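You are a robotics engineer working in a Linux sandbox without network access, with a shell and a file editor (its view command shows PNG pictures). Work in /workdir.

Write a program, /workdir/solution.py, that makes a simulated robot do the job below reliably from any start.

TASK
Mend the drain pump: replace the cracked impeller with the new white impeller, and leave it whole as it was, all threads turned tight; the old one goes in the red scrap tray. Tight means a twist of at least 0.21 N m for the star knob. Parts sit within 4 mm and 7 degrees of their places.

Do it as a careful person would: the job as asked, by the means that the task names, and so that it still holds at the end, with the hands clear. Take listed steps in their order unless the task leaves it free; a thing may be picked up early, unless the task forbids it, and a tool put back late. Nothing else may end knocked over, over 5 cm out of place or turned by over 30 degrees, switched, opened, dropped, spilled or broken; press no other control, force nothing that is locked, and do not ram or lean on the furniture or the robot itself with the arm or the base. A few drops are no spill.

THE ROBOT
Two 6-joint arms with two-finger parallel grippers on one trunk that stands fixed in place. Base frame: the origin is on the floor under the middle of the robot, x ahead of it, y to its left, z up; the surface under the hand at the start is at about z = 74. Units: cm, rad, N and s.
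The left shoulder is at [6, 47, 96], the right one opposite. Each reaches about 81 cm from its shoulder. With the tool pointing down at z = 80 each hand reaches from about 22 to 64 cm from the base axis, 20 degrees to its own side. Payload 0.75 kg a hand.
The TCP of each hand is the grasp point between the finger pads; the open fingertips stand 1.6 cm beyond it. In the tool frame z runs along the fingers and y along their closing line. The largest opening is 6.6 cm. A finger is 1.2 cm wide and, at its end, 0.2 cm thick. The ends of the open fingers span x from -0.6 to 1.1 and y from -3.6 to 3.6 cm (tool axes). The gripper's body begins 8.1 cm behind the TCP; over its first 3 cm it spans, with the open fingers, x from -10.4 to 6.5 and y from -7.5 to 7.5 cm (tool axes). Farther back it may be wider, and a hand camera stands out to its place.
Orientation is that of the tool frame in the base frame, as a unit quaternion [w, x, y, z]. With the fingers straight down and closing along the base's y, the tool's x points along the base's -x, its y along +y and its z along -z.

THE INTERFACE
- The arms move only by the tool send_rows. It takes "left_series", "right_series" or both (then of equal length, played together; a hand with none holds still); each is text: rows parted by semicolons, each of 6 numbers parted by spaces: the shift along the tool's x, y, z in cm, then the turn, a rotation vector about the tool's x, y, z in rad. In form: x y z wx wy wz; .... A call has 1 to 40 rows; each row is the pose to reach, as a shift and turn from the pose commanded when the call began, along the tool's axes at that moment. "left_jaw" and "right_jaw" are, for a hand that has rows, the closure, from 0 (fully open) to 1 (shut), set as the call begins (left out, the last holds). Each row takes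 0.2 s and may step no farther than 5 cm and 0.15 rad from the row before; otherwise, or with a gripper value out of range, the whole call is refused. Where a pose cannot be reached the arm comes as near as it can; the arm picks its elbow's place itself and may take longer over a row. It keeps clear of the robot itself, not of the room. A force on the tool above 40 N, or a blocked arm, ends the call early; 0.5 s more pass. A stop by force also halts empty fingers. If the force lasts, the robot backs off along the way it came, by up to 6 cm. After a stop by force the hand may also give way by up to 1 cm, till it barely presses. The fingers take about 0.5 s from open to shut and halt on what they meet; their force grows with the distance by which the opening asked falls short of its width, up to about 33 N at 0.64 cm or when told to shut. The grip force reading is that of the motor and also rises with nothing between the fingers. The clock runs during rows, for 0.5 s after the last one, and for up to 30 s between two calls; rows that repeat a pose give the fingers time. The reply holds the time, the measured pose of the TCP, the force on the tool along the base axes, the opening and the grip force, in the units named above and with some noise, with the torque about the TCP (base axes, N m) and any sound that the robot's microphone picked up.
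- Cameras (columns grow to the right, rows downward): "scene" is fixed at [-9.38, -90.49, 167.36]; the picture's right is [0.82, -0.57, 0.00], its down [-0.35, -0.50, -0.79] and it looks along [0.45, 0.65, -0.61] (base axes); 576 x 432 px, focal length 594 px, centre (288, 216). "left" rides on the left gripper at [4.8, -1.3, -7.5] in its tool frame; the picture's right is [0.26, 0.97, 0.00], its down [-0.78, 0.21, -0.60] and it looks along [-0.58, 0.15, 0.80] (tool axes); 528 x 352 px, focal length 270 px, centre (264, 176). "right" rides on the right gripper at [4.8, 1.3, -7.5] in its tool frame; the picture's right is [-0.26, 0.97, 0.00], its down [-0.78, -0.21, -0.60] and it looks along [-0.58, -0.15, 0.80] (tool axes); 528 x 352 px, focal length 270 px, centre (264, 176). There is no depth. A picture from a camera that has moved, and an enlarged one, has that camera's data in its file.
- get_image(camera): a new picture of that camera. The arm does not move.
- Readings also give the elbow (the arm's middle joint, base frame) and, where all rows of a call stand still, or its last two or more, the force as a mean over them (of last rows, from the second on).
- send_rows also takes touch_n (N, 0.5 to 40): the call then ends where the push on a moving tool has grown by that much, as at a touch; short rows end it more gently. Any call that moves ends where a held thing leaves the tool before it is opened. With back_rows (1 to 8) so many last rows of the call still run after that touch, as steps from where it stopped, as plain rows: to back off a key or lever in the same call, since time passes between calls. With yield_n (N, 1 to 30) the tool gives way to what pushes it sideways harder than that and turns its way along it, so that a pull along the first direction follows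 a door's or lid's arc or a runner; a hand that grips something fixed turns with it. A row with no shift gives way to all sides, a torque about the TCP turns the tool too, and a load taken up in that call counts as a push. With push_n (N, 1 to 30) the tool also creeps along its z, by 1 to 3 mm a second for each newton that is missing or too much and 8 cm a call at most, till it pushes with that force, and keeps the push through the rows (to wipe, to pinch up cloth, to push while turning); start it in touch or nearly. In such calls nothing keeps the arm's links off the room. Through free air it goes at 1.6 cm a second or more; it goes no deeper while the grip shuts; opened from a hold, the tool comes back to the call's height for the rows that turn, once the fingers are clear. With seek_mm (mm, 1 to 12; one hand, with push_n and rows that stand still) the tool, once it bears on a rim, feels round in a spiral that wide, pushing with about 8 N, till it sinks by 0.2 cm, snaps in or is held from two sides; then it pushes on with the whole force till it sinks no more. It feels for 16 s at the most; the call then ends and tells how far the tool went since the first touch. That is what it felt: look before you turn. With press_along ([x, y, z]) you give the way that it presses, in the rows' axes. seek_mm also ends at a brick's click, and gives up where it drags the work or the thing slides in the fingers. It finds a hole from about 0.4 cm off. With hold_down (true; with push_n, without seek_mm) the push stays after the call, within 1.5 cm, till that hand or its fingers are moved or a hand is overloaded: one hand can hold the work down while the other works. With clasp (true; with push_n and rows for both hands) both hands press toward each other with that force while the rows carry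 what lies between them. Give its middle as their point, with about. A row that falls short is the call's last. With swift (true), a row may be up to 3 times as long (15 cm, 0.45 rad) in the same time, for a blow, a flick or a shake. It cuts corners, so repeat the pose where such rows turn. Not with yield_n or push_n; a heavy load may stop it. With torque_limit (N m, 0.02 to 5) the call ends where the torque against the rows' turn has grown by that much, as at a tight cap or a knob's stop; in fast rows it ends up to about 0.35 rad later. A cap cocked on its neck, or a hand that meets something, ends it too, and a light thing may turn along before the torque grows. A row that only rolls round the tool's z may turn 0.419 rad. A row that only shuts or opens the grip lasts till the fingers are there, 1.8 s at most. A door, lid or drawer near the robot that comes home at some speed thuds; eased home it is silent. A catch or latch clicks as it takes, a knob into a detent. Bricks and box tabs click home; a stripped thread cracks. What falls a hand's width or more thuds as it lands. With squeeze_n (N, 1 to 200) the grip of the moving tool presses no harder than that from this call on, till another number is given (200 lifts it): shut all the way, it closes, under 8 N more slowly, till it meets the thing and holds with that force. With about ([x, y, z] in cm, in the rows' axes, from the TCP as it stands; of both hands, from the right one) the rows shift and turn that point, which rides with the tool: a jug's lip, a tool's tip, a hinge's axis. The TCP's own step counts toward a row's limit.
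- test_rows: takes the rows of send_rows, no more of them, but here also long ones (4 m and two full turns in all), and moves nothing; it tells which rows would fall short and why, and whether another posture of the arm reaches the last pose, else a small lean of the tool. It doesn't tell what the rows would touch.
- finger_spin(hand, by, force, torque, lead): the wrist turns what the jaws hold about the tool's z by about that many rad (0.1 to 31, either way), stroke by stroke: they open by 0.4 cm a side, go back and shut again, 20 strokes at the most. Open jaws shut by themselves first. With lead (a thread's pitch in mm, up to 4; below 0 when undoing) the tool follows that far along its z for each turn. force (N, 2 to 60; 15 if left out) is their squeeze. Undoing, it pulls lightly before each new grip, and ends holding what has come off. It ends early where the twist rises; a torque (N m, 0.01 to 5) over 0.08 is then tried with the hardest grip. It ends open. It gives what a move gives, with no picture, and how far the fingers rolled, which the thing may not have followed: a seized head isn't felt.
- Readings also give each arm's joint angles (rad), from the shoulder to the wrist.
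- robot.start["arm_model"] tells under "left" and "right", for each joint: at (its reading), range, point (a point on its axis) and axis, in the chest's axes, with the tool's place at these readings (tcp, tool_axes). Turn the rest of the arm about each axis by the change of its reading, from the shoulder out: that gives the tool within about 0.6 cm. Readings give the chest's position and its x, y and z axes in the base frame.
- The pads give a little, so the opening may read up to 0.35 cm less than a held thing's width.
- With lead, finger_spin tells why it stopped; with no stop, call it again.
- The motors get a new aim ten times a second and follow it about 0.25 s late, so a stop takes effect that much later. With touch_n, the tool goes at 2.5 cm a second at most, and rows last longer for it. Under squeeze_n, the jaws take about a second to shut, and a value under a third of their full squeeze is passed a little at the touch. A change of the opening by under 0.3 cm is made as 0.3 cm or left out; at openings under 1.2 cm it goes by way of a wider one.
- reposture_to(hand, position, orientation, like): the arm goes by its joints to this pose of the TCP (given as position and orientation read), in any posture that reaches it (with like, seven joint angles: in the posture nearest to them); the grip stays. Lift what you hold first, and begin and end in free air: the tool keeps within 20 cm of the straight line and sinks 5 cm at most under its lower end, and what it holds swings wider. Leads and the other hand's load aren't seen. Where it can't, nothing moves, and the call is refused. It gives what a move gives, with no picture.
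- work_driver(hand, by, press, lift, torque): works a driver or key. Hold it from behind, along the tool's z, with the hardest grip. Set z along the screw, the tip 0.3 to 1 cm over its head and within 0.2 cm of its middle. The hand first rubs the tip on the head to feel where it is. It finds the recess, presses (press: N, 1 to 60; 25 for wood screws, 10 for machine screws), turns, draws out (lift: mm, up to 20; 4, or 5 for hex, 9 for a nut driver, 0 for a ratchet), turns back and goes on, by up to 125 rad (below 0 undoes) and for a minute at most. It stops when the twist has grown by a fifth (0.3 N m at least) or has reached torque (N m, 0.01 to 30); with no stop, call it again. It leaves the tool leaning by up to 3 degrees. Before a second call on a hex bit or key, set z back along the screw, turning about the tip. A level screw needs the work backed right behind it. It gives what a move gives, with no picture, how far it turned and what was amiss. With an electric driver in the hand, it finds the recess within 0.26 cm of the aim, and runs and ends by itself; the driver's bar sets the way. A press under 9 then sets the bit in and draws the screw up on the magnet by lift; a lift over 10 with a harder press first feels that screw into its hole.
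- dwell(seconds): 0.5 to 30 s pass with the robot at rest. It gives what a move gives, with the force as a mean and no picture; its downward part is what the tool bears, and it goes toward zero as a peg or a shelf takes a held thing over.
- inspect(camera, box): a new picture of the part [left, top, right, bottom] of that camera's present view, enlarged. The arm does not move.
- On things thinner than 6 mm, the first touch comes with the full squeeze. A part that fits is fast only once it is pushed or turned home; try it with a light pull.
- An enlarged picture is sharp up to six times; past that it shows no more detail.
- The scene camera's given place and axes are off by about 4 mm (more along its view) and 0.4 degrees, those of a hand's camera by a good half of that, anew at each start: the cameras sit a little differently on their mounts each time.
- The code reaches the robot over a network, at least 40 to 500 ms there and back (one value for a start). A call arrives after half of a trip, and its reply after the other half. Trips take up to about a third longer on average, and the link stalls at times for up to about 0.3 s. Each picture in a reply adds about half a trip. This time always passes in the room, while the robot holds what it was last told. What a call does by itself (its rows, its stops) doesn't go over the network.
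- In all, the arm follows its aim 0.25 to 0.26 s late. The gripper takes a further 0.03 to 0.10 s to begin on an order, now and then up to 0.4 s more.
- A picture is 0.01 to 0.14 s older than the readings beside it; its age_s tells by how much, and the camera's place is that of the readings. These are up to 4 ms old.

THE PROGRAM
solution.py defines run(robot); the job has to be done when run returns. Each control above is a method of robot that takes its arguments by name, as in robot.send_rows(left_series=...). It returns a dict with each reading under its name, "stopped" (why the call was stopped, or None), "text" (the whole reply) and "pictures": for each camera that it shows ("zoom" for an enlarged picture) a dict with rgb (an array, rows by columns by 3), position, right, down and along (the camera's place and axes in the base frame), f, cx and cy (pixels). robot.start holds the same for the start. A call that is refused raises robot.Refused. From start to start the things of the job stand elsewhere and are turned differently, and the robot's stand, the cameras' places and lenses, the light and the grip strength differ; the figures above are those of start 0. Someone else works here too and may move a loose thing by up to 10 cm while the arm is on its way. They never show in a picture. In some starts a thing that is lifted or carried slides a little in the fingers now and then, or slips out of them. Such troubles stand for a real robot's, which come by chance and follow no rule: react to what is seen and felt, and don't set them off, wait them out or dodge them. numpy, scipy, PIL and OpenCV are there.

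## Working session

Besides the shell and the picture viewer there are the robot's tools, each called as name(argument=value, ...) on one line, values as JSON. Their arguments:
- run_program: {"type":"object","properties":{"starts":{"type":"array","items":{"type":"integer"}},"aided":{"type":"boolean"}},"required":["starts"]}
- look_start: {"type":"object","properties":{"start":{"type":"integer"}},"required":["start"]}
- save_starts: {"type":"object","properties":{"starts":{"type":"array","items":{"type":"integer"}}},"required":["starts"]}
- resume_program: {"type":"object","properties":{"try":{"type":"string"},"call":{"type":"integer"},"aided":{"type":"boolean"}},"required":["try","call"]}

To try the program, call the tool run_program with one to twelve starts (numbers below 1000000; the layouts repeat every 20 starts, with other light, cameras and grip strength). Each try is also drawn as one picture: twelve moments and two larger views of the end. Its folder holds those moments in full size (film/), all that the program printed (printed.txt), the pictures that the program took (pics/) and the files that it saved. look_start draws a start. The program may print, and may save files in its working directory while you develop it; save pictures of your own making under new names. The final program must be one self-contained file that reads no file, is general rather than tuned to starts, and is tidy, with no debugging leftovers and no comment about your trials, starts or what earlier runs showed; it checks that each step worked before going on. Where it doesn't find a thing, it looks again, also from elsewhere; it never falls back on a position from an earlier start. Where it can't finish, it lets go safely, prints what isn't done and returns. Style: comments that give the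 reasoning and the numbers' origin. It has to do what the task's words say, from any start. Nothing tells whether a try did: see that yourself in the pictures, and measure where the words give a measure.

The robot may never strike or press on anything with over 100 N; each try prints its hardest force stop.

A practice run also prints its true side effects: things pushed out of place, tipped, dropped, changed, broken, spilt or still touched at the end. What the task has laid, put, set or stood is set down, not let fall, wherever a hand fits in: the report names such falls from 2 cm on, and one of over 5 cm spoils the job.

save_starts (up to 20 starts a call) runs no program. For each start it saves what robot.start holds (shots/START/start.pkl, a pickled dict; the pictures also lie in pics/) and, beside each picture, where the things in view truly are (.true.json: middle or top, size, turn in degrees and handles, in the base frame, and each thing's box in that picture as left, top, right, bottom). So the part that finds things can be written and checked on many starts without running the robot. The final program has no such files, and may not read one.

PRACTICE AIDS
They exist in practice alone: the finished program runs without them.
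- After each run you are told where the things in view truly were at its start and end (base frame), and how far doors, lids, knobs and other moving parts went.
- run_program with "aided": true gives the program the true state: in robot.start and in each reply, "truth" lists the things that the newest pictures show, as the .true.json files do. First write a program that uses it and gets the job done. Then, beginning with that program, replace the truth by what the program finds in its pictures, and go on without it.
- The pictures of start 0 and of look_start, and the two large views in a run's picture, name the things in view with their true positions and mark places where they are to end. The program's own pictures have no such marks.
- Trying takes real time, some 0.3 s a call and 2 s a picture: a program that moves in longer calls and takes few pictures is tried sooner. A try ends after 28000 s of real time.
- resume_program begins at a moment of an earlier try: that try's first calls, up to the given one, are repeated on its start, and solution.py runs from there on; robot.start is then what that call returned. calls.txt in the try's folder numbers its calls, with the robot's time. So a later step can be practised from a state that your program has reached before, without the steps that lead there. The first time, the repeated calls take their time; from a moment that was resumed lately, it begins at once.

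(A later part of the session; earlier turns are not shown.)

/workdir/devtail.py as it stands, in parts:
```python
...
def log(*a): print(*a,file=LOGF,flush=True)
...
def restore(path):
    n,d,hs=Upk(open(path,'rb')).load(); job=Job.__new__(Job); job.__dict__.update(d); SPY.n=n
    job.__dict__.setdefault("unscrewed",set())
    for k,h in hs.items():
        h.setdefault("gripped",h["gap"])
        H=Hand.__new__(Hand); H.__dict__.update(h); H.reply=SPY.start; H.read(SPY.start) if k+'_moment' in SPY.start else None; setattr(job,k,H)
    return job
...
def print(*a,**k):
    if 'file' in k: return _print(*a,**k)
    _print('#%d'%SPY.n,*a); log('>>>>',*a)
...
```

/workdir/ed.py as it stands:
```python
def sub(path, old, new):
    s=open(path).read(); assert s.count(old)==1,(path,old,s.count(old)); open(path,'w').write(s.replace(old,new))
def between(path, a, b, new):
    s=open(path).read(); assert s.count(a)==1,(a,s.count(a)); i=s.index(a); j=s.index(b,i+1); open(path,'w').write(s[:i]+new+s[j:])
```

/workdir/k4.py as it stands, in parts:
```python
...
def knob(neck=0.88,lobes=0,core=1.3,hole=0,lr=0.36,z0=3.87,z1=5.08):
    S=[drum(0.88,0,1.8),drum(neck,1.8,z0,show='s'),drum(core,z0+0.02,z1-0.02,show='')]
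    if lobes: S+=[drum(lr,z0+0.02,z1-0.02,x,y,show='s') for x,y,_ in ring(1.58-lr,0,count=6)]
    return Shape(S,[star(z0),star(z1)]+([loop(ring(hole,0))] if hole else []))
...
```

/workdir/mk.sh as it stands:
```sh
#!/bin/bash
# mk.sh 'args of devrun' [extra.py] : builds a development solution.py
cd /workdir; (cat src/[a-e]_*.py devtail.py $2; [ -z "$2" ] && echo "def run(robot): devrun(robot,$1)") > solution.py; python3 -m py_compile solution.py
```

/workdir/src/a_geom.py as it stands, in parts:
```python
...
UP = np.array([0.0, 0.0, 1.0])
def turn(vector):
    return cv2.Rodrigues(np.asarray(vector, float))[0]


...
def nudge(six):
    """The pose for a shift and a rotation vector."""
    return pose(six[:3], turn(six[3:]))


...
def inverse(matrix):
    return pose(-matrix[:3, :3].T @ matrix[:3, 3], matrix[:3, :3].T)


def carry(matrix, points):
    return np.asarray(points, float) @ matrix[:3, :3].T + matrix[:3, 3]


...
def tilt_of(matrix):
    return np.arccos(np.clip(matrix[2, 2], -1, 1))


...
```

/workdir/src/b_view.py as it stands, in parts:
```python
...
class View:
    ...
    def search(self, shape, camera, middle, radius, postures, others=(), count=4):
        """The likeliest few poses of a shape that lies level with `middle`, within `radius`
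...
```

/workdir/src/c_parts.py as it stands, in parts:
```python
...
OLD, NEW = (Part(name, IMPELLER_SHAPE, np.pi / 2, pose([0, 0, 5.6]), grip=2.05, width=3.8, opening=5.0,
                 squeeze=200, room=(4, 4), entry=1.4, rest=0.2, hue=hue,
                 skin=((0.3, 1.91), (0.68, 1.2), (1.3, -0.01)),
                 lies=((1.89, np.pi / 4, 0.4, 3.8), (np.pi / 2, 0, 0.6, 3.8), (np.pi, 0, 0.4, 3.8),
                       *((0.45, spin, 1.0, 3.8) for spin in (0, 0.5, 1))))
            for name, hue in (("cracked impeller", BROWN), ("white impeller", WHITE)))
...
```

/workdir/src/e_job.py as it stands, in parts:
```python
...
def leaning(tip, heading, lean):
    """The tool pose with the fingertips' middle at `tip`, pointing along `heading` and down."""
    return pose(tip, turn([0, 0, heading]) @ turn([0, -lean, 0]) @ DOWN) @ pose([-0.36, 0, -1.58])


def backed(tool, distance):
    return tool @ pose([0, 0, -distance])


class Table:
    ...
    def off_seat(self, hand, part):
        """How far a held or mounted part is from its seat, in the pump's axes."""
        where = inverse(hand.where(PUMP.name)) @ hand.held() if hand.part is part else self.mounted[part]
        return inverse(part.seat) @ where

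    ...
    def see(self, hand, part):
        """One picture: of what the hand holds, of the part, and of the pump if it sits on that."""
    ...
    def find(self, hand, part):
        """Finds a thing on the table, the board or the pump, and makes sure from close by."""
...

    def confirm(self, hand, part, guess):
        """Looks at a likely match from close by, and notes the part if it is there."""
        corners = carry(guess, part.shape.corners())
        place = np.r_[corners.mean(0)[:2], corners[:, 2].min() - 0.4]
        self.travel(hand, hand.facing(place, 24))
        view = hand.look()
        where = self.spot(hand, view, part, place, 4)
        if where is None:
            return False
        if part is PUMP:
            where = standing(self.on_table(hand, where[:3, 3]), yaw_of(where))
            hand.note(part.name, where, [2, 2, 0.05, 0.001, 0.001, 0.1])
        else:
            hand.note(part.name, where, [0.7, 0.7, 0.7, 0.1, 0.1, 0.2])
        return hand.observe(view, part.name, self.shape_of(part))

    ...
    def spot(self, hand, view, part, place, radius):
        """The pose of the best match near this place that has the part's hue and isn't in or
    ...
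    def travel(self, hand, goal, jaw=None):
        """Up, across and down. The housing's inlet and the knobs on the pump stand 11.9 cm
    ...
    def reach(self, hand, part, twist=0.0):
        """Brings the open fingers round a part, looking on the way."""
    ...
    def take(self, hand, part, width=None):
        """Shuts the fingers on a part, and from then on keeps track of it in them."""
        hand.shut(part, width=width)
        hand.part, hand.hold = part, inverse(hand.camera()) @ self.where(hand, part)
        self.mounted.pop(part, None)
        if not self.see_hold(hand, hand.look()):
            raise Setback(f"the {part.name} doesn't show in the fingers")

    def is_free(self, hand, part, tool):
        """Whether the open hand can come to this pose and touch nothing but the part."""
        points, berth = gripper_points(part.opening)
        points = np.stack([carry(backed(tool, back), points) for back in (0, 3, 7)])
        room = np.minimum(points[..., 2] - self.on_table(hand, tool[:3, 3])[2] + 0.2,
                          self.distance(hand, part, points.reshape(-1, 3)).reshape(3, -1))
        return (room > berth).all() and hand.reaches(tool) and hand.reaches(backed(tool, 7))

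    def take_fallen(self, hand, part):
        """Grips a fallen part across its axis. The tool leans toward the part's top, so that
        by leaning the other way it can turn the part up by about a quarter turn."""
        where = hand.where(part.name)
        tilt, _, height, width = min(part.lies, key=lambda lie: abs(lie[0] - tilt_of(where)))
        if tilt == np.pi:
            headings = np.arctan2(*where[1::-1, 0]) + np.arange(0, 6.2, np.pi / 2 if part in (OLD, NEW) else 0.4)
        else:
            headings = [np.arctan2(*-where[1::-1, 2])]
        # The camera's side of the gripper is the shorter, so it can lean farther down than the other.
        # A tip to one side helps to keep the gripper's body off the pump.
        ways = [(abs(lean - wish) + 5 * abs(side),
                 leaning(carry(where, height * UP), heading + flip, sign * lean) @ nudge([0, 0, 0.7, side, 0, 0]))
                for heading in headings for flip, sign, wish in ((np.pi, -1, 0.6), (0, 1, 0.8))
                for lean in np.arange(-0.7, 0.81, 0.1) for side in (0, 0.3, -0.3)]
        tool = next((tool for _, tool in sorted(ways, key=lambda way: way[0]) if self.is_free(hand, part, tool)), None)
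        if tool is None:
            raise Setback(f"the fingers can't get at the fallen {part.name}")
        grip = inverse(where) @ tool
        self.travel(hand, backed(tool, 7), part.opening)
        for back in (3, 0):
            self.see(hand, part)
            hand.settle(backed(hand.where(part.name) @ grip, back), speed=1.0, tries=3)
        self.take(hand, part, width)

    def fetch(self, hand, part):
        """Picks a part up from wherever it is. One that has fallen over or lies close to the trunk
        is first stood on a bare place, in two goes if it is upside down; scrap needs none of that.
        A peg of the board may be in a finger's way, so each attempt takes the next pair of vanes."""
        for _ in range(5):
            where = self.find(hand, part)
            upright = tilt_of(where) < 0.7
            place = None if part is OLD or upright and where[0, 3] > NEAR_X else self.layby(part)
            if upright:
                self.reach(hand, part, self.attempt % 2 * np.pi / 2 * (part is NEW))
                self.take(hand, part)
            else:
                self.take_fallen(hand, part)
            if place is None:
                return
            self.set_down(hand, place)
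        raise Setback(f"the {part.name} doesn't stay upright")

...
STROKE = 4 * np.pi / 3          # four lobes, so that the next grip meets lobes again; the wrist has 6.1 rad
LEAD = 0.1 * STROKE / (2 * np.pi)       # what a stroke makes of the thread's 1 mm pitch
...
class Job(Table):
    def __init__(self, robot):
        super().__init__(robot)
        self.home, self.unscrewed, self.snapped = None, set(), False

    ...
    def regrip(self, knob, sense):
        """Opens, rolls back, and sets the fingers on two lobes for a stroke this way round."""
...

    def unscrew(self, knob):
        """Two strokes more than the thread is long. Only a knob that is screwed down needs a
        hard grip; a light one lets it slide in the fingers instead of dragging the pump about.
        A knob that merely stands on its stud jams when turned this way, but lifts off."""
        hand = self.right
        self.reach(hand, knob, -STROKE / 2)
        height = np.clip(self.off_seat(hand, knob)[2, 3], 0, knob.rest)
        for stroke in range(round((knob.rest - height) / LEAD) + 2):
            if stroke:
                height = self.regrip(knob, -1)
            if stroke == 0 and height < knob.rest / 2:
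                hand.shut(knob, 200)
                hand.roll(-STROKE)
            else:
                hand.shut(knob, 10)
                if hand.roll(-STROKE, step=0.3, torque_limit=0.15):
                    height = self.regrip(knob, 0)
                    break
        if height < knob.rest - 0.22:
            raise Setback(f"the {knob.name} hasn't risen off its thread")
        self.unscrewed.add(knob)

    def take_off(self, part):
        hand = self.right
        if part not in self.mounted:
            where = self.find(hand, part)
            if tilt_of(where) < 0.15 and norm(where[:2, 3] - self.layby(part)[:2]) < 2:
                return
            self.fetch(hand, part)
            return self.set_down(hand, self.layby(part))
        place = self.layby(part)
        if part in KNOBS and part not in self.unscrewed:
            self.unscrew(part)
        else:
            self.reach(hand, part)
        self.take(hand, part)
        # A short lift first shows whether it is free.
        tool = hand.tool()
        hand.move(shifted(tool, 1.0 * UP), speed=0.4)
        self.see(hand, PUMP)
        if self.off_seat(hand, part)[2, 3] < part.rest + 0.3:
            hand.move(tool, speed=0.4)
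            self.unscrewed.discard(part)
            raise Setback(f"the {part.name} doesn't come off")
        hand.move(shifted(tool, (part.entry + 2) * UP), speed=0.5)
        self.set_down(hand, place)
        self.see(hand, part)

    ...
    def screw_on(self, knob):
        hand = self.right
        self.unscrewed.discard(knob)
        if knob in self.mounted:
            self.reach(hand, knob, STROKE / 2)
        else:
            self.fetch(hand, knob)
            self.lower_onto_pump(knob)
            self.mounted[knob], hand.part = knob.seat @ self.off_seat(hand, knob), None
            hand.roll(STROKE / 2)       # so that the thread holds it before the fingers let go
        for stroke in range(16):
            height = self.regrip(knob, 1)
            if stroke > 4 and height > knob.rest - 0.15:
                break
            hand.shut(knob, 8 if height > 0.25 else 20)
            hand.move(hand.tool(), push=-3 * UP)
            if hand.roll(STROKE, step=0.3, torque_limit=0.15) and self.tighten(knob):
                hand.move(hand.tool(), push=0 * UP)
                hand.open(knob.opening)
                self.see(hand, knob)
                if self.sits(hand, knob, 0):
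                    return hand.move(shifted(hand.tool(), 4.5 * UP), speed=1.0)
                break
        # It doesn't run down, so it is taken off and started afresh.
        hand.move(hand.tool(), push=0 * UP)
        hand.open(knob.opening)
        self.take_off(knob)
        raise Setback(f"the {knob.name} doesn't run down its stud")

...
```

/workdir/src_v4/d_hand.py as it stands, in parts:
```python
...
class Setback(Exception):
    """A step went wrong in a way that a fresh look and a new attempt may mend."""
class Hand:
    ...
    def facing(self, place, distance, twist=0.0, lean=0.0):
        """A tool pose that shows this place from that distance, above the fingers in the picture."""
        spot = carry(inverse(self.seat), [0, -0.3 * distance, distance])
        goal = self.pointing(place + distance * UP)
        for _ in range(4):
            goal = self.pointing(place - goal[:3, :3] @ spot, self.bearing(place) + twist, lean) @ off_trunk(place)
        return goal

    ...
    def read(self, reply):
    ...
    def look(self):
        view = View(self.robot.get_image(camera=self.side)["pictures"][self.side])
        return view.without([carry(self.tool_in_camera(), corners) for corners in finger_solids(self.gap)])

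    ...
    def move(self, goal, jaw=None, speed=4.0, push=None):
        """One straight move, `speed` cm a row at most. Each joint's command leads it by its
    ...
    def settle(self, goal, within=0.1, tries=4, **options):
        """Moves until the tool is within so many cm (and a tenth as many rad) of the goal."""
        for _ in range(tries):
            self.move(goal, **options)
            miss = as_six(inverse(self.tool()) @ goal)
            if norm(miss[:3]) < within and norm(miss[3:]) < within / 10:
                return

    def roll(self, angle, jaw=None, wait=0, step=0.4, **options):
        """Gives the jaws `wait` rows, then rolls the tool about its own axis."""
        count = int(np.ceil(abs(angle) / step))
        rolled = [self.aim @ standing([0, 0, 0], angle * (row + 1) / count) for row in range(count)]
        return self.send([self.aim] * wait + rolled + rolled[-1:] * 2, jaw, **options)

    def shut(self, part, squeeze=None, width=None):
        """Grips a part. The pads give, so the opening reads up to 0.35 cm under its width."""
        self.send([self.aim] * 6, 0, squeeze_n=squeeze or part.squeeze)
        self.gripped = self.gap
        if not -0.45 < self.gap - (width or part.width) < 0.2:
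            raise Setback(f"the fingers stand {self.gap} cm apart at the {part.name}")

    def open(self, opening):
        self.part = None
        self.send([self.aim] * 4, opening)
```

```bash
cd /workdir && python3 - <<'EOF'
import re,glob
for lg in sorted(glob.glob('runs/058*/log.txt'))+sorted(glob.glob('runs/048*/log.txt')):
    L=open(lg).read().split('\n'); out=''
    for l in L:
        m=re.match(r'=== STEP (\d+) .* attempt (\d+)',l)
        if m and int(m[1]) in (2,3,10,11): out+='\n   S%s.%s '%(m[1],m[2])
        if m: step=int(m[1])
        m=re.search(r'mounted \w+ knob (\w+) ([\d.]+)/\d+ \[([^\]]+)\]',l)
        if m: out+='%.2f(%s) '%(float(m[3].split()[2]),m[2][1:])
        m=re.search(r'over seat \[([^\]]+)\]',l)
        if m and step in (2,3,10,11): out+='h%.2f '%(float(m[1].split()[2]))
    print(lg.split('/')[1],out)
EOF
```

```text
058_start30 
   S2.0 -0.01(.94) 0.01(.86) 0.09(.87) 0.17(.90) 0.20(.90) 0.30(.90) 0.34(.90) 0.41(.89) 0.48(.89) 0.51(.89) 0.62(.90) 0.63(.89) h1.41 
   S3.0 -0.03(.86) -0.03(.87) 0.11(.82) 0.18(.85) 0.23(.85) 0.30(.86) 0.38(.82) 0.42(.85) 0.52(.87) 0.56(.88) 0.64(.90) 0.66(.89) h1.44 
   S10.0 h5.35 h3.05 h1.46 h0.63 0.64(.86) 0.61(.85) 0.52(.85) 0.47(.87) 0.41(.85) 0.33(.87) 0.31(.85) 0.23(.83) 0.12(.82) 0.10(.88) 0.06(.85) 
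   S11.0 h5.46 h3.11 h1.53 h0.56 0.64(.81) 0.62(.83) 0.56(.82) 0.52(.83) 0.44(.85) 0.40(.83) 0.33(.85) 0.28(.85) 0.23(.86) 0.16(.80) 0.16(.79) 
058_start31 
   S2.0 0.07(.89) 0.04(.93) 0.07(.86) 0.13(.84) 0.14(.84) 0.25(.84) 0.33(.84) 0.40(.83) 0.41(.89) 0.59(.86) 0.66(.83) h1.49 
   S3.0 0.08(.82) 0.05(.88) 0.15(.80) 0.23(.84) 0.28(.83) 0.36(.83) 0.43(.82) 0.47(.82) 0.43(.81) 0.61(.78) 0.70(.83) h1.67 
   S10.0 h5.37 h2.94 h1.56 h1.48 h0.60 0.59(.89) 0.51(.89) 0.46(.88) 0.36(.86) 0.31(.89) 0.23(.88) 0.19(.89) 0.12(.90) 0.02(.88) -0.02(.85) 0.01(.87) 
   S11.0 h5.60 h3.25 h1.36 h1.52 h0.63 0.61(.87) 0.55(.87) 0.49(.87) 0.43(.88) 0.35(.87) 0.30(.88) 0.20(.88) 0.16(.85) 0.10(.87) 0.04(.85) 0.05(.86) 
058_start32 
   S2.0 -0.11(.86) -0.11(.92) 0.01(.77) 0.08(.73) 0.14(.77) 0.22(.75) 0.24(.74) 0.32(.76) 0.38(.77) 0.46(.76) 0.58(.77) 0.52(.74) h1.34 
   S3.0 -0.02(.74) -0.03(.72) 0.10(.70) 0.08(.71) 0.08(.75) 0.18(.74) 0.24(.73) 0.28(.75) 0.37(.73) 0.42(.71) 0.50(.74) 0.51(.75) h1.48 
058_start33 
   S2.0 0.04(.92) -0.00(.88) 0.07(.86) 0.15(.88) 0.19(.88) 0.28(.86) 0.35(.89) 0.44(.87) 0.49(.85) 0.52(.87) 0.60(.88) 0.64(.84) h1.46 
   S3.0 0.02(.84) -0.01(.83) 0.11(.81) 0.20(.81) 0.23(.84) 0.32(.81) 0.40(.83) 0.42(.83) 0.49(.83) 0.58(.81) 0.62(.83) 0.64(.81) h1.55 
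   S10.0 h5.44 h3.07 h1.44 h1.47 h1.44 h0.51 0.57(.85) 0.50(.84) 0.43(.84) 0.36(.86) 0.30(.85) 0.26(.86) 0.18(.83) 0.08(.84) 0.02(.89) 0.02(.88) -0.01(.86) 
   S11.0 h5.30 h3.04 h1.49 h1.44 h1.47 h0.53 0.58(.83) 0.56(.85) 0.50(.85) 0.43(.86) 0.35(.83) 0.32(.85) 0.22(.82) 0.18(.82) 0.08(.82) 0.07(.82) 0.04(.85) 
058_start35 
   S2.0 -0.03(.87) -0.10(.92) -0.02(.82) 0.06(.82) 0.14(.83) 0.17(.84) 0.30(.83) 0.36(.84) 0.38(.81) 0.54(.81) 0.50(.80) 0.55(.83) h1.40 
   S3.0 -0.01(.84) 0.04(.83) 0.08(.80) 0.14(.81) 0.21(.81) 0.27(.81) 0.34(.83) 0.43(.84) 0.45(.80) 0.53(.84) 0.59(.84) h1.37 
   S10.0 h5.31 h3.00 h1.41 h0.87 h1.50 h0.48 0.62(.89) 0.57(.83) 0.51(.87) 0.44(.87) 0.40(.82) 0.33(.84) 0.25(.87) 0.18(.85) 0.11(.88) 0.07(.86) 0.05(.87) 
   S11.0 h5.45 h3.07 h1.47 h0.51 0.60(.82) 0.58(.83) 0.52(.80) 0.41(.84) 0.40(.84) 0.31(.81) 0.27(.86) 0.18(.84) 0.10(.85) 0.12(.78) 0.06(.81) 
058_start36 
   S2.0 0.04(.94) 0.06(.92) 0.12(.90) 0.19(.91) 0.27(.89) 0.30(.89) 0.37(.87) 0.47(.89) 0.53(.87) 0.58(.88) 0.62(.88) h1.44 
   S3.0 -0.00(.87) 0.06(.85) 0.15(.88) 0.22(.86) 0.28(.85) 0.35(.86) 0.39(.91) 0.47(.89) 0.55(.83) 0.61(.85) 0.67(.85) h1.44 
   S10.0 h5.38 h3.15 h1.44 h1.49 h0.56 0.65(.86) 0.59(.86) 0.51(.87) 0.44(.85) 0.35(.87) 0.32(.90) 0.24(.87) 0.17(.89) 0.09(.91) 0.04(.82) 0.06(.89) 
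   S11.0 h5.64 h3.13 h1.42 h0.61 0.64(.86) 0.61(.87) 0.55(.85) 0.48(.88) 0.42(.87) 0.36(.87) 0.31(.88) 0.21(.85) 0.14(.83) 0.09(.87) 0.08(.90) 
058_start37 
   S2.0 -0.11(.86) -0.16(.83) -0.05(.80) 0.01(.82) 0.07(.83) 0.11(.81) 0.15(.81) 0.26(.82) 0.37(.82) 0.37(.77) 0.50(.79) 0.44(.80) h1.85 
   S3.0 0.01(.82) -0.10(.86) 0.02(.78) 0.09(.76) 0.19(.77) 0.19(.77) 0.25(.78) 0.28(.78) 0.44(.79) 0.51(.82) 0.59(.81) 0.57(.77) h1.78 
058_start38 
   S2.0 0.03(.92) 0.03(.93) 0.11(.85) 0.18(.84) 0.25(.84) 0.30(.86) 0.38(.88) 0.44(.88) 0.49(.84) 0.59(.87) 0.63(.85) 0.65(.87) h1.37 
   S3.0 -0.01(.86) -0.01(.86) 0.16(.84) 0.20(.83) 0.25(.84) 0.36(.83) 0.43(.88) 0.45(.87) 0.53(.86) 0.61(.86) 0.65(.86) 0.62(.85) h1.42 
   S10.0 h5.39 h3.07 h1.51 h0.74 0.65(.85) 0.55(.85) 0.49(.84) 0.41(.85) 0.35(.83) 0.29(.85) 0.23(.87) 0.15(.85) 0.09(.87) 0.07(.87) 0.06(.86) 
   S11.0 h5.53 h3.11 h1.48 h1.48 h1.49 h0.58 0.64(.82) 0.59(.83) 0.50(.84) 0.45(.84) 0.39(.81) 0.36(.84) 0.29(.83) 0.21(.83) 0.13(.83) 0.09(.80) 0.11(.82) 
058_start39 
   S2.0 0.08(.95) 0.03(.92) 0.10(.87) 0.16(.89) 0.24(.88) 0.32(.86) 0.35(.86) 0.43(.93) 0.49(.89) 0.58(.89) 0.60(.87) 0.69(.89) h1.35 
   S3.0 -0.01(.88) 0.03(.85) 0.13(.85) 0.18(.83) 0.27(.85) 0.33(.88) 0.36(.85) 0.46(.83) 0.54(.84) 0.58(.86) 0.67(.86) 0.62(.86) h1.32 
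   S10.0 h5.74 h2.99 h1.44 h0.71 0.71(.84) 0.62(.81) 0.55(.84) 0.51(.83) 0.42(.84) 0.36(.84) 0.29(.87) 0.24(.84) 0.16(.84) 0.15(.85) 0.14(.85) 
   S11.0 h5.35 h3.13 h1.46 h1.49 h0.59 0.66(.82) 0.63(.85) 0.57(.85) 0.53(.84) 0.43(.85) 0.38(.88) 0.30(.87) 0.25(.86) 0.16(.88) 0.17(.79) 0.13(.85) 
058_start40 
   S2.0 -0.26(.85) -0.29(.76) -0.12(.76) -0.06(.80) 0.02(.79) 0.07(.79) 0.13(.77) 0.19(.77) 0.27(.77) 0.33(.75) 0.39(.77) 0.36(.75) 
   S2.1 0.25(.76) 0.34(.75) 0.36(.74) 0.38(.76) 0.44(.76) 0.45(.72) 0.38(.75) 
   S2.2 0.37(.77) 0.32(.83) 0.37(.73) 0.37(.73) 0.39(.74) 0.37(.75) 0.38(.78) 
   S2.3 0.15(.80) 0.36(.80) 0.36(.74) 0.39(.74) 0.39(.76) 0.41(.72) 0.36(.76) 
   S2.4 0.25(.81) 0.35(.78) 0.38(.75) 0.37(.75) 0.38(.73) 0.40(.74) 0.37(.77) 
   S2.5 0.33(.79) 0.35(.76) 0.37(.75) 0.38(.76) 0.39(.78) 0.38(.74) 0.40(.74) h1.30 
   S3.0 -0.07(.77) -0.09(.76) -0.06(.71) 0.02(.69) 0.08(.74) 0.12(.72) 0.21(.72) 0.27(.69) 0.31(.74) 0.39(.72) 0.47(.71) 0.55(.72) h1.44 
058_start43 
   S2.0 -0.05(.89) -0.10(.87) -0.01(.83) 0.07(.82) 0.16(.82) 0.19(.82) 0.27(.83) 0.35(.81) 0.41(.81) 0.44(.80) 0.49(.86) 0.60(.80) h1.38 
   S3.0 0.01(.82) -0.01(.85) -0.03(.81) 0.04(.79) 0.09(.83) 0.20(.80) 0.25(.78) 0.33(.80) 0.39(.77) 0.46(.79) 0.52(.76) 0.65(.79) h1.57 
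   S10.0 h5.43 h2.94 h1.35 h0.59 0.63(.87) 0.56(.84) 0.49(.84) 0.43(.86) 0.36(.83) 0.29(.88) 0.23(.86) 0.17(.84) 0.10(.87) 0.05(.76) 0.05(.80) 
   S11.0 
   S11.1 h5.74 h3.08 h1.50 h0.51 0.61(.80) 0.55(.78) 0.51(.77) 0.43(.79) 0.37(.79) 0.28(.82) 0.23(.83) 0.18(.83) 0.10(.81) 0.07(.77) 0.07(.82) 
058_start45 
   S2.0 -0.10(.86) -0.09(.87) 0.01(.84) 0.11(.86) 0.16(.85) 0.21(.82) 0.29(.84) 0.34(.83) 0.42(.79) 0.47(.84) 0.58(.85) 0.59(.80) h1.51 
   S3.0 -0.12(.78) -0.03(.77) 0.08(.76) 0.16(.78) 0.22(.81) 0.28(.76) 0.35(.82) 0.42(.79) 0.37(.81) 0.55(.81) 0.49(.76) 0.53(.80) h1.75 
   S3.1 0.56(.92) 0.61(.82) 0.56(.86) h1.46 
   S10.0 
   S10.1 h5.55 h2.98 h1.45 h1.49 h0.49 0.56(.83) 0.48(.83) 0.43(.83) 0.37(.85) 0.28(.85) 0.21(.87) 0.14(.85) 0.08(.86) 0.04(.87) -0.01(.82) -0.04(.81) 
   S11.0 h5.50 h3.08 h1.49 h1.51 h0.43 0.51(.82) 0.44(.83) 0.39(.86) 0.33(.82) 0.27(.85) 0.18(.84) 0.13(.84) 0.08(.83) -0.03(.85) -0.04(.80) -0.05(.83) 
048_start10 
   S2.0 -0.02(.80) -0.03(.89) -0.02(.81) 0.02(.79) 0.12(.82) 0.17(.81) 0.28(.80) 0.31(.78) 0.41(.80) 0.48(.79) 0.51(.80) 0.49(.77) h1.40 
   S3.0 -0.08(.84) -0.02(.80) 0.07(.76) 0.15(.77) 0.22(.79) 0.24(.82) 0.35(.83) 0.42(.84) 0.47(.78) 0.52(.84) 0.61(.82) 0.64(.83) h1.55 
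   S10.0 h4.54 h3.03 h1.45 h0.47 0.53(.90) 0.47(.86) 0.38(.85) 0.32(.86) 0.24(.87) 0.19(.87) 0.12(.84) 0.07(.85) 0.00(.83) -0.02(.82) -0.07(.84) 
   S11.0 h4.64 h3.12 h1.42 h1.54 h0.47 0.57(.81) 0.49(.84) 0.44(.83) 0.37(.81) 0.31(.83) 0.24(.84) 0.16(.83) 0.11(.82) 0.05(.83) 0.01(.85) 0.01(.85) 
048_start14 
   S2.0 0.04(.91) 0.04(.94) 0.06(.87) 0.20(.85) 0.25(.85) 0.32(.85) 0.42(.89) 0.45(.86) 0.54(.88) 0.56(.87) 0.68(.89) h1.41 
   S3.0 0.03(.91) 0.05(.88) 0.14(.90) 0.20(.86) 0.26(.86) 0.33(.88) 0.40(.88) 0.45(.86) 0.53(.86) 0.61(.84) 0.65(.88) h1.60 
   S10.0 h4.52 h2.96 h1.43 h1.47 h0.69 0.62(.85) 0.57(.89) 0.49(.87) 0.45(.87) 0.36(.89) 0.28(.89) 0.24(.89) 0.15(.88) 0.07(.91) 0.06(.87) 0.06(.84) 
   S11.0 h4.24 h3.12 h1.42 h0.61 0.63(.86) 0.54(.88) 0.47(.85) 0.40(.88) 0.33(.87) 0.27(.85) 0.19(.87) 0.14(.85) 0.09(.85) 0.04(.89) 0.03(.90) 
048_start17 
   S2.0 -0.00(.92) -0.04(.88) -0.00(.84) 0.07(.85) 0.18(.82) 0.18(.83) 0.26(.83) 0.36(.84) 0.45(.83) 0.52(.84) 0.51(.82) 0.52(.84) h1.61 
   S3.0 0.05(.89) -0.01(.88) 0.11(.80) 0.16(.83) 0.26(.84) 0.28(.84) 0.38(.86) 0.40(.84) 0.52(.81) 0.59(.83) 0.59(.80) 0.60(.84) h1.77 
048_start21 
   S2.0 0.06(.93) 0.04(.93) 0.06(.83) 0.11(.83) 0.18(.84) 0.32(.82) 0.38(.82) 0.48(.85) 0.44(.85) 0.60(.90) 0.62(.84) h1.45 
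   S3.0 0.04(.80) 0.02(.87) 0.16(.79) 0.23(.85) 0.29(.88) 0.34(.81) 0.43(.81) 0.49(.85) 0.52(.86) 0.59(.81) 0.67(.83) 0.63(.81) h1.43 
   S10.0 h4.31 h3.07 h1.46 h0.58 0.57(.81) 0.50(.83) 0.44(.84) 0.39(.85) 0.32(.87) 0.24(.86) 0.19(.85) 0.09(.86) 0.04(.86) -0.04(.84) -0.00(.89) 
   S11.0 h4.32 h3.00 h1.44 h0.56 0.61(.86) 0.52(.86) 0.49(.86) 0.41(.87) 0.33(.87) 0.29(.87) 0.20(.86) 0.15(.86) 0.09(.89) 0.03(.85) 0.05(.86) 
048_start22 
   S2.0 0.00(.89) 0.02(.88) 0.03(.83) 0.10(.81) 0.16(.86) 0.19(.85) 0.25(.87) 0.43(.83) 0.39(.84) 0.46(.86) 0.52(.85) 0.56(.86) h1.48 
   S3.0 -0.02(.82) 0.02(.87) 0.10(.83) 0.17(.85) 0.21(.83) 0.30(.84) 0.36(.86) 0.41(.86) 0.49(.87) 0.56(.85) 0.63(.87) 0.63(.86) h1.43 
   S10.0 h4.42 h3.02 h1.51 h0.91 h1.52 h1.53 h0.93 h1.51 h0.94 
   S10.1 h4.36 h3.02 h1.44 h0.57 0.58(.84) 0.49(.85) 0.44(.86) 0.37(.86) 0.30(.87) 0.24(.88) 0.15(.86) 0.10(.89) 0.04(.86) -0.01(.85) -0.01(.88) 
   S11.0 h4.49 h3.05 h1.49 h0.56 0.56(.84) 0.52(.83) 0.47(.85) 0.38(.84) 0.31(.85) 0.27(.84) 0.19(.83) 0.15(.82) 0.04(.86) 0.05(.83) -0.01(.86) 
048_start24 
   S2.0 0.02(.91) 0.04(.90) 0.03(.83) 0.12(.83) 0.26(.84) 0.32(.82) 0.39(.82) 0.44(.87) 0.52(.82) 0.57(.85) 0.63(.83) h1.62 
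   S3.0 0.07(.86) 0.04(.85) 0.13(.78) 0.19(.81) 0.22(.81) 0.30(.82) 0.40(.83) 0.44(.84) 0.53(.84) 0.60(.86) 0.60(.84) h1.44 
   S10.0 h4.48 h3.08 h1.46 h0.91 h1.47 h0.59 0.61(.82) 0.55(.85) 0.49(.82) 0.41(.82) 0.37(.81) 0.27(.86) 0.21(.84) 0.15(.84) 0.10(.89) 0.05(.81) 0.02(.87) 
   S11.0 h4.56 h3.07 h1.39 h1.49 h0.57 0.65(.85) 0.56(.86) 0.50(.86) 0.42(.87) 0.39(.87) 0.31(.87) 0.24(.86) 0.15(.87) 0.12(.86) 0.07(.84) 0.06(.81) 
048_start26 
   S2.0 -0.00(.92) -0.05(.90) 0.01(.81) 0.06(.84) 0.17(.79) 0.18(.83) 0.24(.80) 0.38(.78) 0.40(.82) 0.53(.81) 0.51(.81) 0.50(.83) h1.57 
   S3.0 0.03(.85) -0.05(.79) -0.04(.74) 0.06(.80) 0.15(.78) 0.18(.81) 0.23(.78) 0.46(.81) 0.38(.80) 0.47(.80) 0.63(.78) 0.55(.78) h1.53 
   S10.0 h4.46 h3.05 h1.46 h0.56 0.57(.87) 0.49(.86) 0.42(.88) 0.35(.84) 0.27(.85) 0.23(.85) 0.15(.88) 0.10(.86) 0.02(.87) -0.04(.85) -0.02(.85) 
   S11.0 h4.61 h3.18 h1.53 h1.58 h1.49 h0.51 0.54(.79) 0.51(.82) 0.46(.80) 0.40(.81) 0.33(.82) 0.25(.84) 0.19(.82) 0.12(.83) 0.06(.84) 0.04(.78) 0.03(.84) 
048_start27 
   S2.0 -0.02(.87) -0.02(.88) 0.02(.79) 0.07(.81) 0.21(.79) 0.16(.79) 0.37(.79) 0.39(.80) 0.40(.79) 0.45(.80) 0.61(.83) 0.50(.79) h1.50 
   S3.0 -0.01(.82) -0.02(.85) 0.08(.79) 0.14(.74) 0.23(.81) 0.29(.80) 0.34(.85) 0.42(.84) 0.49(.82) 0.51(.84) 0.61(.83) 0.62(.83) h1.66 
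   S10.0 h4.61 h2.97 h1.40 h1.48 h0.50 0.58(.85) 0.50(.83) 0.45(.87) 0.37(.86) 0.32(.84) 0.25(.85) 0.17(.85) 0.11(.86) 0.03(.87) 0.00(.81) -0.03(.86) 
   S11.0 h4.73 h3.12 h1.40 h1.43 h0.53 0.54(.83) 0.51(.81) 0.42(.82) 0.39(.84) 0.31(.83) 0.23(.84) 0.16(.83) 0.10(.83) 0.04(.84) 0.01(.79) -0.02(.83) 
048_start29 
   S2.0 -0.03(.90) -0.01(.90) 0.00(.84) 0.10(.84) 0.16(.84) 0.19(.86) 0.25(.85) 0.36(.82) 0.41(.85) 0.47(.84) 0.54(.84) 0.53(.85) h1.47 
   S3.0 0.01(.87) -0.03(.82) 0.10(.82) 0.15(.82) 0.24(.83) 0.29(.81) 0.34(.86) 0.44(.84) 0.53(.82) 0.55(.85) 0.60(.83) 0.62(.83) h1.46 
   S10.0 h4.39 h3.11 h1.47 h0.57 0.59(.88) 0.51(.86) 0.43(.86) 0.39(.87) 0.29(.85) 0.23(.88) 0.17(.85) 0.10(.83) 0.04(.84) 0.00(.82) -0.00(.84) 
   S11.0 h4.46 h2.93 h1.51 h0.48 0.58(.84) 0.51(.85) 0.45(.84) 0.37(.84) 0.32(.86) 0.26(.84) 0.18(.86) 0.13(.84) 0.04(.86) 0.05(.83) 0.01(.85) 
048_start3 
   S2.0 -0.12(.87) -0.08(.85) -0.04(.77) 0.04(.78) 0.11(.80) 0.15(.78) 0.21(.81) 0.31(.81) 0.36(.82) 0.46(.80) 0.48(.78) 0.47(.80) h1.50 
   S3.0 -0.02(.83) -0.10(.79) -0.04(.75) 0.15(.72) 0.20(.75) 0.27(.73) 0.32(.77) 0.41(.76) 0.37(.77) 0.53(.77) 0.59(.79) 0.63(.79) h1.47 
048_start5 
   S2.0 0.01(.94) -0.07(.93) 0.04(.85) 0.11(.85) 0.18(.85) 0.21(.83) 0.30(.86) 0.37(.84) 0.44(.85) 0.52(.86) 0.53(.86) 0.58(.82) h1.45 
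   S3.0 0.01(.88) 0.00(.88) 0.13(.78) 0.18(.79) 0.30(.81) 0.35(.81) 0.37(.83) 0.48(.81) 0.52(.82) 0.58(.84) 0.66(.80) 0.68(.81) h1.53 
   S10.0 h4.60 h3.24 h1.43 h1.46 h0.76 h1.35 h1.45 h1.48 h1.48 h0.63 0.63(.88) 0.56(.80) 0.49(.84) 0.46(.84) 0.37(.81) 0.32(.81) 0.23(.84) 0.16(.84) 0.11(.83) 0.09(.86) 0.07(.84) 
   S11.0 h4.21 h3.01 h1.31 h0.52 0.62(.81) 0.61(.78) 0.57(.79) 0.52(.79) 0.45(.78) 0.40(.79) 0.29(.81) 0.24(.79) 0.18(.80) 0.18(.83) 0.11(.81) 
048_start8 
   S2.0 0.08(.93) 0.06(.92) 0.13(.90) 0.17(.88) 0.25(.89) 0.34(.88) 0.39(.90) 0.45(.88) 0.53(.89) 0.60(.87) 0.62(.87) h1.38 
   S3.0 0.07(.90) 0.04(.88) 0.12(.86) 0.20(.89) 0.25(.88) 0.35(.86) 0.37(.87) 0.47(.90) 0.53(.84) 0.58(.88) 0.68(.88) h1.51 
   S10.0 h4.46 h3.04 h1.44 h0.52 0.59(.91) 0.54(.89) 0.44(.89) 0.40(.91) 0.33(.90) 0.28(.90) 0.20(.91) 0.11(.91) 0.05(.91) 0.02(.84) 0.00(.87) 
   S11.0 h4.20 h3.01 h1.45 h1.56 h0.61 0.62(.88) 0.56(.87) 0.50(.87) 0.43(.89) 0.40(.88) 0.29(.88) 0.23(.88) 0.17(.85) 0.10(.85) 0.10(.87) 0.06(.81) 
```

```bash
cd /workdir && python3 - <<'EOF'
from ed import *
f='src/e_job.py'
sub(f,"self.home, self.unscrewed, self.snapped = None, set(), False","self.home, self.screwed_down, self.unscrewed, self.snapped = None, {}, set(), False")
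between(f,'    def unscrew(self, knob):','    def take_off','''    def unscrew(self, knob):
        """Two strokes more than the thread is long. Only a knob that is screwed down needs a
        hard grip; a light one lets it slide in the fingers instead of dragging the pump about.
        A knob that merely stands on its stud jams when turned this way, but lifts off."""
        hand = self.right
        self.reach(hand, knob, -STROKE / 2)
        height = self.off_seat(hand, knob)[2, 3]
        # A blurred picture shifts all heights by up to 3 mm, so they count from the first one.
        zero = self.screwed_down.setdefault(knob, height)
        for stroke in range(round(np.clip(zero + knob.rest - height, 0, knob.rest) / LEAD) + 2):
            if stroke:
                height = self.regrip(knob, -1)
            if stroke == 0 and height < zero + knob.rest / 2:
                hand.shut(knob, 200)
                hand.roll(-STROKE)
            else:
                hand.shut(knob, 10)
                if hand.roll(-STROKE, step=0.3, torque_limit=0.15):
                    height = self.regrip(knob, 0)
                    break
        if height < zero + knob.rest - 0.25:
            raise Setback(f"the {knob.name} hasn't risen off its thread")
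        self.unscrewed.add(knob)

''')
between(f,'        for stroke in range(16):','            hand.move(hand.tool(), push=-3 * UP)\n            if hand.roll(STROKE','''        heights = []
        for stroke in range(16):
            heights.append(self.regrip(knob, 1))
            if stroke > 4 and heights[-1] > heights[0] - 0.13:
                break
            hand.shut(knob, 8 if heights[-1] > 0.25 and stroke < 7 else 20)
''')
between(f,'    def confirm(self, hand, part, guess):','        if where is None:\n            return False','''    def confirm(self, hand, part, guess, vantage=None):
        """Looks at a likely match from close by, and notes the part if it is there."""
        corners = carry(guess, part.shape.corners())
        place = np.r_[corners.mean(0)[:2], corners[:, 2].min() - 0.4]
        self.travel(hand, hand.facing(place, 24) if vantage is None else vantage)
        view = hand.look()
        where = self.spot(hand, view, part, place, 4)
''')
between(f,'    def take_fallen(self, hand, part):','    def fetch(self','''    def fallen_grip(self, hand, part):
        """The tool's pose across a fallen part's axis, and the width there. The tool leans toward
        the part's top, so that by leaning the other way it can turn it up by about a quarter turn."""
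        where = hand.where(part.name)
        tilt, _, height, width = min(part.lies, key=lambda lie: abs(lie[0] - tilt_of(where)))
        if tilt == np.pi:
            headings = np.arctan2(*where[1::-1, 0]) + np.arange(0, 6.2, np.pi / 2 if part in (OLD, NEW) else 0.4)
        else:
            headings = [np.arctan2(*-where[1::-1, 2])]
        # The camera's side of the gripper is the shorter, so it can lean farther down than the other,
        # and it then has the better view. A tip to one side helps to keep the gripper's body off the pump.
        ways = [(abs(lean - wish) + 5 * abs(side) + 0.05 * flip,
                 leaning(carry(where, height * UP), heading + flip, sign * lean) @ nudge([0, 0, 0.7, side, 0, 0]))
                for heading in headings for flip, sign, wish in ((0, 1, 0.8), (np.pi, -1, 0.6))
                for lean in np.arange(-0.7, 0.81, 0.1) for side in (0, 0.3, -0.3)]
        for _, tool in sorted(ways, key=lambda way: way[0]):
            if self.is_free(hand, part, tool):
                return tool, width
        raise Setback(f"the fingers can't get at the fallen {part.name}")

    def take_fallen(self, hand, part):
        tool, width = self.fallen_grip(hand, part)
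        grip = inverse(hand.where(part.name)) @ tool
        self.travel(hand, backed(tool, 7), part.opening)
        for back in (3, 0):
            self.see(hand, part)
            hand.settle(backed(hand.where(part.name) @ grip, back), speed=1.0, tries=3)
        self.take(hand, part, width)

''')
sub(f,'''            where = self.find(hand, part)
            upright = tilt_of(where) < 0.7
''','''            where = self.find(hand, part)
            if tilt_of(where) > 0.7:    # its ends and its spin show better from the side
                self.confirm(hand, part, where, backed(self.fallen_grip(hand, part)[0], 7))
                where = hand.where(part.name)
            upright = tilt_of(where) < 0.7
''')
sub('devtail.py','''    job.__dict__.setdefault("unscrewed",set())''','''    job.__dict__.setdefault("unscrewed",set()); job.__dict__.setdefault("screwed_down",{})''')
EOF
grep -n "CKPT" runs/058_start32/log.txt runs/058_start40/log.txt runs/058_start37/log.txt | tr '\n' ' '; ./mk.sh "'058_start32','8_1',8"
```

```text
runs/058_start32/log.txt:11:CKPT 1 17 runs/058_start32/log.txt:30:CKPT 2 44 runs/058_start32/log.txt:100:CKPT 3 134 runs/058_start32/log.txt:170:CKPT 4 225 runs/058_start32/log.txt:188:CKPT 5 250 runs/058_start32/log.txt:206:CKPT 6 275 runs/058_start32/log.txt:245:CKPT 7 341 runs/058_start32/log.txt:260:CKPT 7_1 359 runs/058_start32/log.txt:304:CKPT 8 403 runs/058_start32/log.txt:338:CKPT 8_1 444 runs/058_start32/log.txt:354:CKPT 8_2 461 runs/058_start32/log.txt:374:CKPT 8_3 482 runs/058_start32/log.txt:394:CKPT 8_4 503 runs/058_start32/log.txt:414:CKPT 8_5 524 runs/058_start32/log.txt:434:CKPT 8_6 545 runs/058_start32/log.txt:454:CKPT 8_7 566 runs/058_start32/log.txt:474:CKPT 8_8 587 runs/058_start40/log.txt:11:CKPT 1 15 runs/058_start40/log.txt:30:CKPT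 2 44 runs/058_start40/log.txt:93:CKPT 2_1 122 runs/058_start40/log.txt:133:CKPT 2_2 168 runs/058_start40/log.txt:173:CKPT 2_3 215 runs/058_start40/log.txt:213:CKPT 2_4 266 runs/058_start40/log.txt:253:CKPT 2_5 316 runs/058_start40/log.txt:300:CKPT 3 381 runs/058_start40/log.txt:370:CKPT 4 476 runs/058_start40/log.txt:388:CKPT 5 502 runs/058_start40/log.txt:406:CKPT 6 528 runs/058_start40/log.txt:443:CKPT 7 593 runs/058_start40/log.txt:460:CKPT 7_1 616 runs/058_start40/log.txt:483:CKPT 7_2 649 runs/058_start40/log.txt:506:CKPT 7_3 685 runs/058_start40/log.txt:541:CKPT 7_4 734 runs/058_start40/log.txt:560:CKPT 7_5 754 runs/058_start40/log.txt:596:CKPT 7_6 804 runs/058_start40/log.txt:611:CKPT 7_7 820 runs/058_start40/log.txt:626:CKPT 7_8 836 runs/058_start37/log.txt:11:CKPT 1 16 runs/058_start37/log.txt:28:CKPT 2 43 runs/058_start37/log.txt:98:CKPT 3 133 runs/058_start37/log.txt:168:CKPT 4 235 runs/058_start37/log.txt:186:CKPT 5 262 runs/058_start37/log.txt:204:CKPT 6 287 runs/058_start37/log.txt:244:CKPT 7 352 runs/058_start37/log.txt:263:CKPT 7_1 376 runs/058_start37/log.txt:314:CKPT 7_2 457 runs/058_start37/log.txt:360:CKPT 8 508 runs/058_start37/log.txt:389:CKPT 8_1 546 runs/058_start37/log.txt:405:CKPT 8_2 563 runs/058_start37/log.txt:421:CKPT 8_3 580 runs/058_start37/log.txt:437:CKPT 8_4 597 runs/058_start37/log.txt:486:CKPT 8_5 671 runs/058_start37/log.txt:502:CKPT 8_6 688 runs/058_start37/log.txt:518:CKPT 8_7 705 runs/058_start37/log.txt:534:CKPT 8_8 722 
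```

resume_program(try="058_start32", call=444, aided=true)

```text
start 32: the program ran to its end; ended at 1207 s after 69 calls; force stops 0; side effects: none; picture: runs/060_start32/film.png
truly, at the start (base frame, cm): pump motor middle [49.0, -14.0, 77.5], turned -90.0 degrees; pump housing middle [47.6, -14.0, 82.6], turned -90.0 degrees; white impeller middle [53.1, -45.5, 75.8], turned -71.0 degrees; star knob middle [49.0, -8.3, 82.5], turned -90.0 degrees; star knob middle [49.0, -19.7, 82.5], turned -90.0 degrees; scrap top [52.6, 15.1, 74.4], turned -85.0 degrees; red scrap tray middle [52.6, 15.1, 75.2], turned -85.0 degrees; spares board middle [51.7, -41.3, 75.1], turned -91.0 degrees
truly, at the end (base frame, cm): pump motor middle [34.2, -14.7, 77.5], turned -88.0 degrees; lint guard middle [34.2, -14.6, 80.7], turned -88.0 degrees; pump housing middle [26.9, -40.8, 77.3], turned -89.0 degrees; white impeller middle [34.2, -14.7, 80.6], turned 92.0 degrees; star knob middle [38.5, -50.5, 76.5], turned 25.0 degrees; cracked impeller middle [54.7, 14.4, 75.4], turned -34.0 degrees; scrap top [52.7, 15.1, 74.4], turned -85.0 degrees; spares board middle [50.3, -40.9, 75.1], turned -94.0 degrees; red scrap tray middle [52.7, 15.1, 75.2], turned -85.0 degrees; drain pump leaflet middle [79.0, -20.5, 87.3], turned -85.0 degrees
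#513 done up to 9 cpu 29
```

```bash
cd /workdir && ls runs | tail -4 && grep -v -e settled -e test_rows runs/060_start32/log.txt | cut -c1-220 | head -50; ./mk.sh "'058_start40','7_3',7"
```

```text
058_start40
058_start43
058_start45
060_start32
=== STEP 8 fitting the lint guard attempt 1 cpu 1
   #451 r obs pump True 0.84/223 [ 33.62 -14.91  74.01] y1.5 t0.0
--- recovered ['white impeller']
   #453 spot lint guard [ 35.27 -31.58  74.01] [(0.91, 91), (0.91, 91), (0.89, 93), (0.89, 91), (0.89, 87), (0.9, 85)] [ 32.34 -30.52  77.02] y97.3 t88.4
   #455 spot lint guard [ 33.89 -31.05  74.07] [(0.8, 130), (0.78, 130), (0.79, 127), (0.78, 129), (0.8, 123), (0.78, 126)] [ 32.46 -30.41  76.65] y127.5 t89.4
   #455 r obs lint guard True 0.76/119 [ 32.54 -30.41  76.45] y129.6 t89.8
      truth guard [34.5, -30.7, 76.6] y67.0 t90
   #460 spot lint guard [ 34.13 -30.84  73.5 ] [(0.82, 465), (0.81, 469), (0.81, 467), (0.62, 453), (0.59, 473), (0.64, 377)] [ 32.45 -30.38  76.56] y149.8 t88.6
   #460 r obs lint guard True 0.81/463 [ 32.45 -30.38  76.56] y149.8 t88.6
   #464 r obs lint guard True 0.82/479 [ 32.47 -30.37  76.55] y149.8 t88.5
   #468 r obs lint guard True 0.77/612 [ 32.46 -30.36  76.56] y149.8 t88.6
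   #472 r shut t 1126.6 [ 34.39 -31.15  77.45] gap 5.01 F [ 0.7  0.8 -0.6] M [0.04, 0.03, 0.02] q6 -2.763
   #473 hold lint guard True 0.75/665 [ 0.76  0.01 -2.11] y-7.9 t43.1
   #478 hold lint guard True 0.82/669 [ 0.78 -0.02 -2.09] y-7.3 t44.7
   #479 r push [-0. -0. -2.] goal [ 34.57 -31.01  76.29] t 1140.2 [ 34.55 -31.11  76.31] gap 5.01 F [ 0.3 -0.3  1.6] M [-0.03, 0.06, 0.01] q6 0.382
   #485 spot lint guard [ 33.91 -30.84  74.02] [(0.9, 221), (0.9, 220), (0.9, 217), (0.78, 221), (0.76, 223), (0.76, 220)] [ 33.5  -30.72  74.05] y150.7 t1.4
   #487 spot lint guard [ 33.59 -30.51  73.58] [(0.91, 306), (0.9, 303), (0.67, 300), (0.66, 308), (0.64, 306), (0.64, 298)] [ 33.54 -30.67  73.95] y151.0 t0.6
   #487 r obs lint guard True 0.90/304 [ 33.54 -30.66  73.95] y151.0 t0.6
      truth guard [34.2, -30.4, 75.4] y-120.0 t0
   #490 r obs lint guard True 0.90/460 [ 33.53 -30.73  73.94] y150.6 t0.1
   #494 r obs lint guard True 0.90/595 [ 33.51 -30.67  73.94] y150.3 t0.3
   #496 r shut t 1178.5 [ 33.4  -30.76  76.53] gap 5.04 F [-0.9 -0.4 -0.7] M [0.03, -0.07, -0.03] q6 1.037
   #497 hold lint guard True 0.88/655 [ 0.13 -0.03 -2.58] y179.5 t0.5
   #500 hold lint guard True 0.78/654 [ 0.12 -0.04 -2.59] y178.9 t1.2
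   #500 r obs pump True 0.66/487 [ 33.62 -14.92  74.01] y1.5 t0.0
      over seat [-0.18  0.11  5.52] y179.5 t0.8
   #502 hold lint guard True 0.87/655 [ 0.09 -0.02 -2.55] y179.4 t0.8
   #502 r obs pump True 0.69/491 [ 33.62 -14.92  74.01] y1.5 t0.0
      over seat [ 0.05 -0.06  2.53] y-179.4 t0.9
   #507 hold lint guard True 0.91/652 [ 0.11 -0.03 -2.57] y179.4 t0.6
   #507 r obs pump True 0.66/511 [ 33.63 -14.91  74.01] y1.5 t0.0
      over seat [0.05 0.04 0.91] y-179.9 t0.4
   #508 r push [-0. -0. -3.] goal [ 33.49 -14.9   81.88] t 1200.5 [ 33.44 -14.81  81.88] gap 5.04 F [-1.7 -0.1  3.3] M [-0.05, -0.08, -0.03] q6 0.819
   #509 hold lint guard True 0.90/652 [ 0.1  -0.04 -2.54] y179.5 t1.3
   #509 r obs pump True 0.68/530 [ 33.63 -14.91  74.01] y1.5 t0.0
      over seat [-0.05  0.09  0.02] y-179.8 t0.5
   #513 r obs pump True 0.84/1018 [ 33.63 -14.91  74.01] y1.5 t0.0
      mounted lint guard True 0.91/532 [-0.02  0.09  0.03] y-179.6 t0.5
      truth motor [34.2, -14.7, 77.5] y-88.0 t0 | guard [34.2, -14.6, 80.7] y-88.0 t0 | housing [26.9, -40.8, 77.3] y-89.0 t0 | impeller [34.2, -14.7, 80.6] y92.0 t0 | knob [30.7, -54.8, 76.5] y27.0 t0 | knob [38.5, -50.
CKPT 9 513
>>>> done up to 9 cpu 29
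```

resume_program(try="058_start40", call=685, aided=true)

```text
start 40: the program ran to its end; ended at 2131 s after 126 calls; force stops 0; side effects: none; picture: runs/061_start40/film.png
truly, at the start (base frame, cm): pump motor middle [49.0, -9.0, 77.5], turned -90.0 degrees; pump housing middle [47.6, -9.0, 82.6], turned -90.0 degrees; white impeller middle [50.6, -42.1, 75.8], turned -54.0 degrees; star knob middle [49.0, -3.3, 82.5], turned -90.0 degrees; star knob middle [49.0, -14.7, 82.5], turned -90.0 degrees; scrap top [53.0, 16.0, 74.4], turned -90.0 degrees; red scrap tray middle [53.0, 16.0, 75.2], turned -90.0 degrees; spares board middle [50.3, -35.8, 75.1], turned -89.0 degrees
truly, at the end (base frame, cm): pump motor middle [33.4, -15.5, 77.5], turned -85.0 degrees; lint guard middle [33.3, -31.4, 75.4], turned -86.0 degrees; pump housing middle [26.1, -41.5, 77.3], turned -85.0 degrees; white impeller middle [48.0, -23.9, 75.8], turned -8.0 degrees; star knob middle [38.2, -51.2, 76.5], turned 23.0 degrees; scrap top [53.1, 16.0, 74.4], turned -90.0 degrees; spares board middle [50.9, -36.3, 75.1], turned -87.0 degrees; red scrap tray middle [53.1, 16.0, 75.2], turned -90.0 degrees
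#707 Setback in fitting the white impeller : the white impeller isn't where it was
#733 Setback in fitting the white impeller : the white impeller isn't where it was
#757 Setback in fitting the white impeller : the white impeller isn't where it was
#781 Setback in fitting the white impeller : the white impeller isn't where it was
#805 Setback in fitting the white impeller : the white impeller isn't where it was
#805 GIVING UP
```

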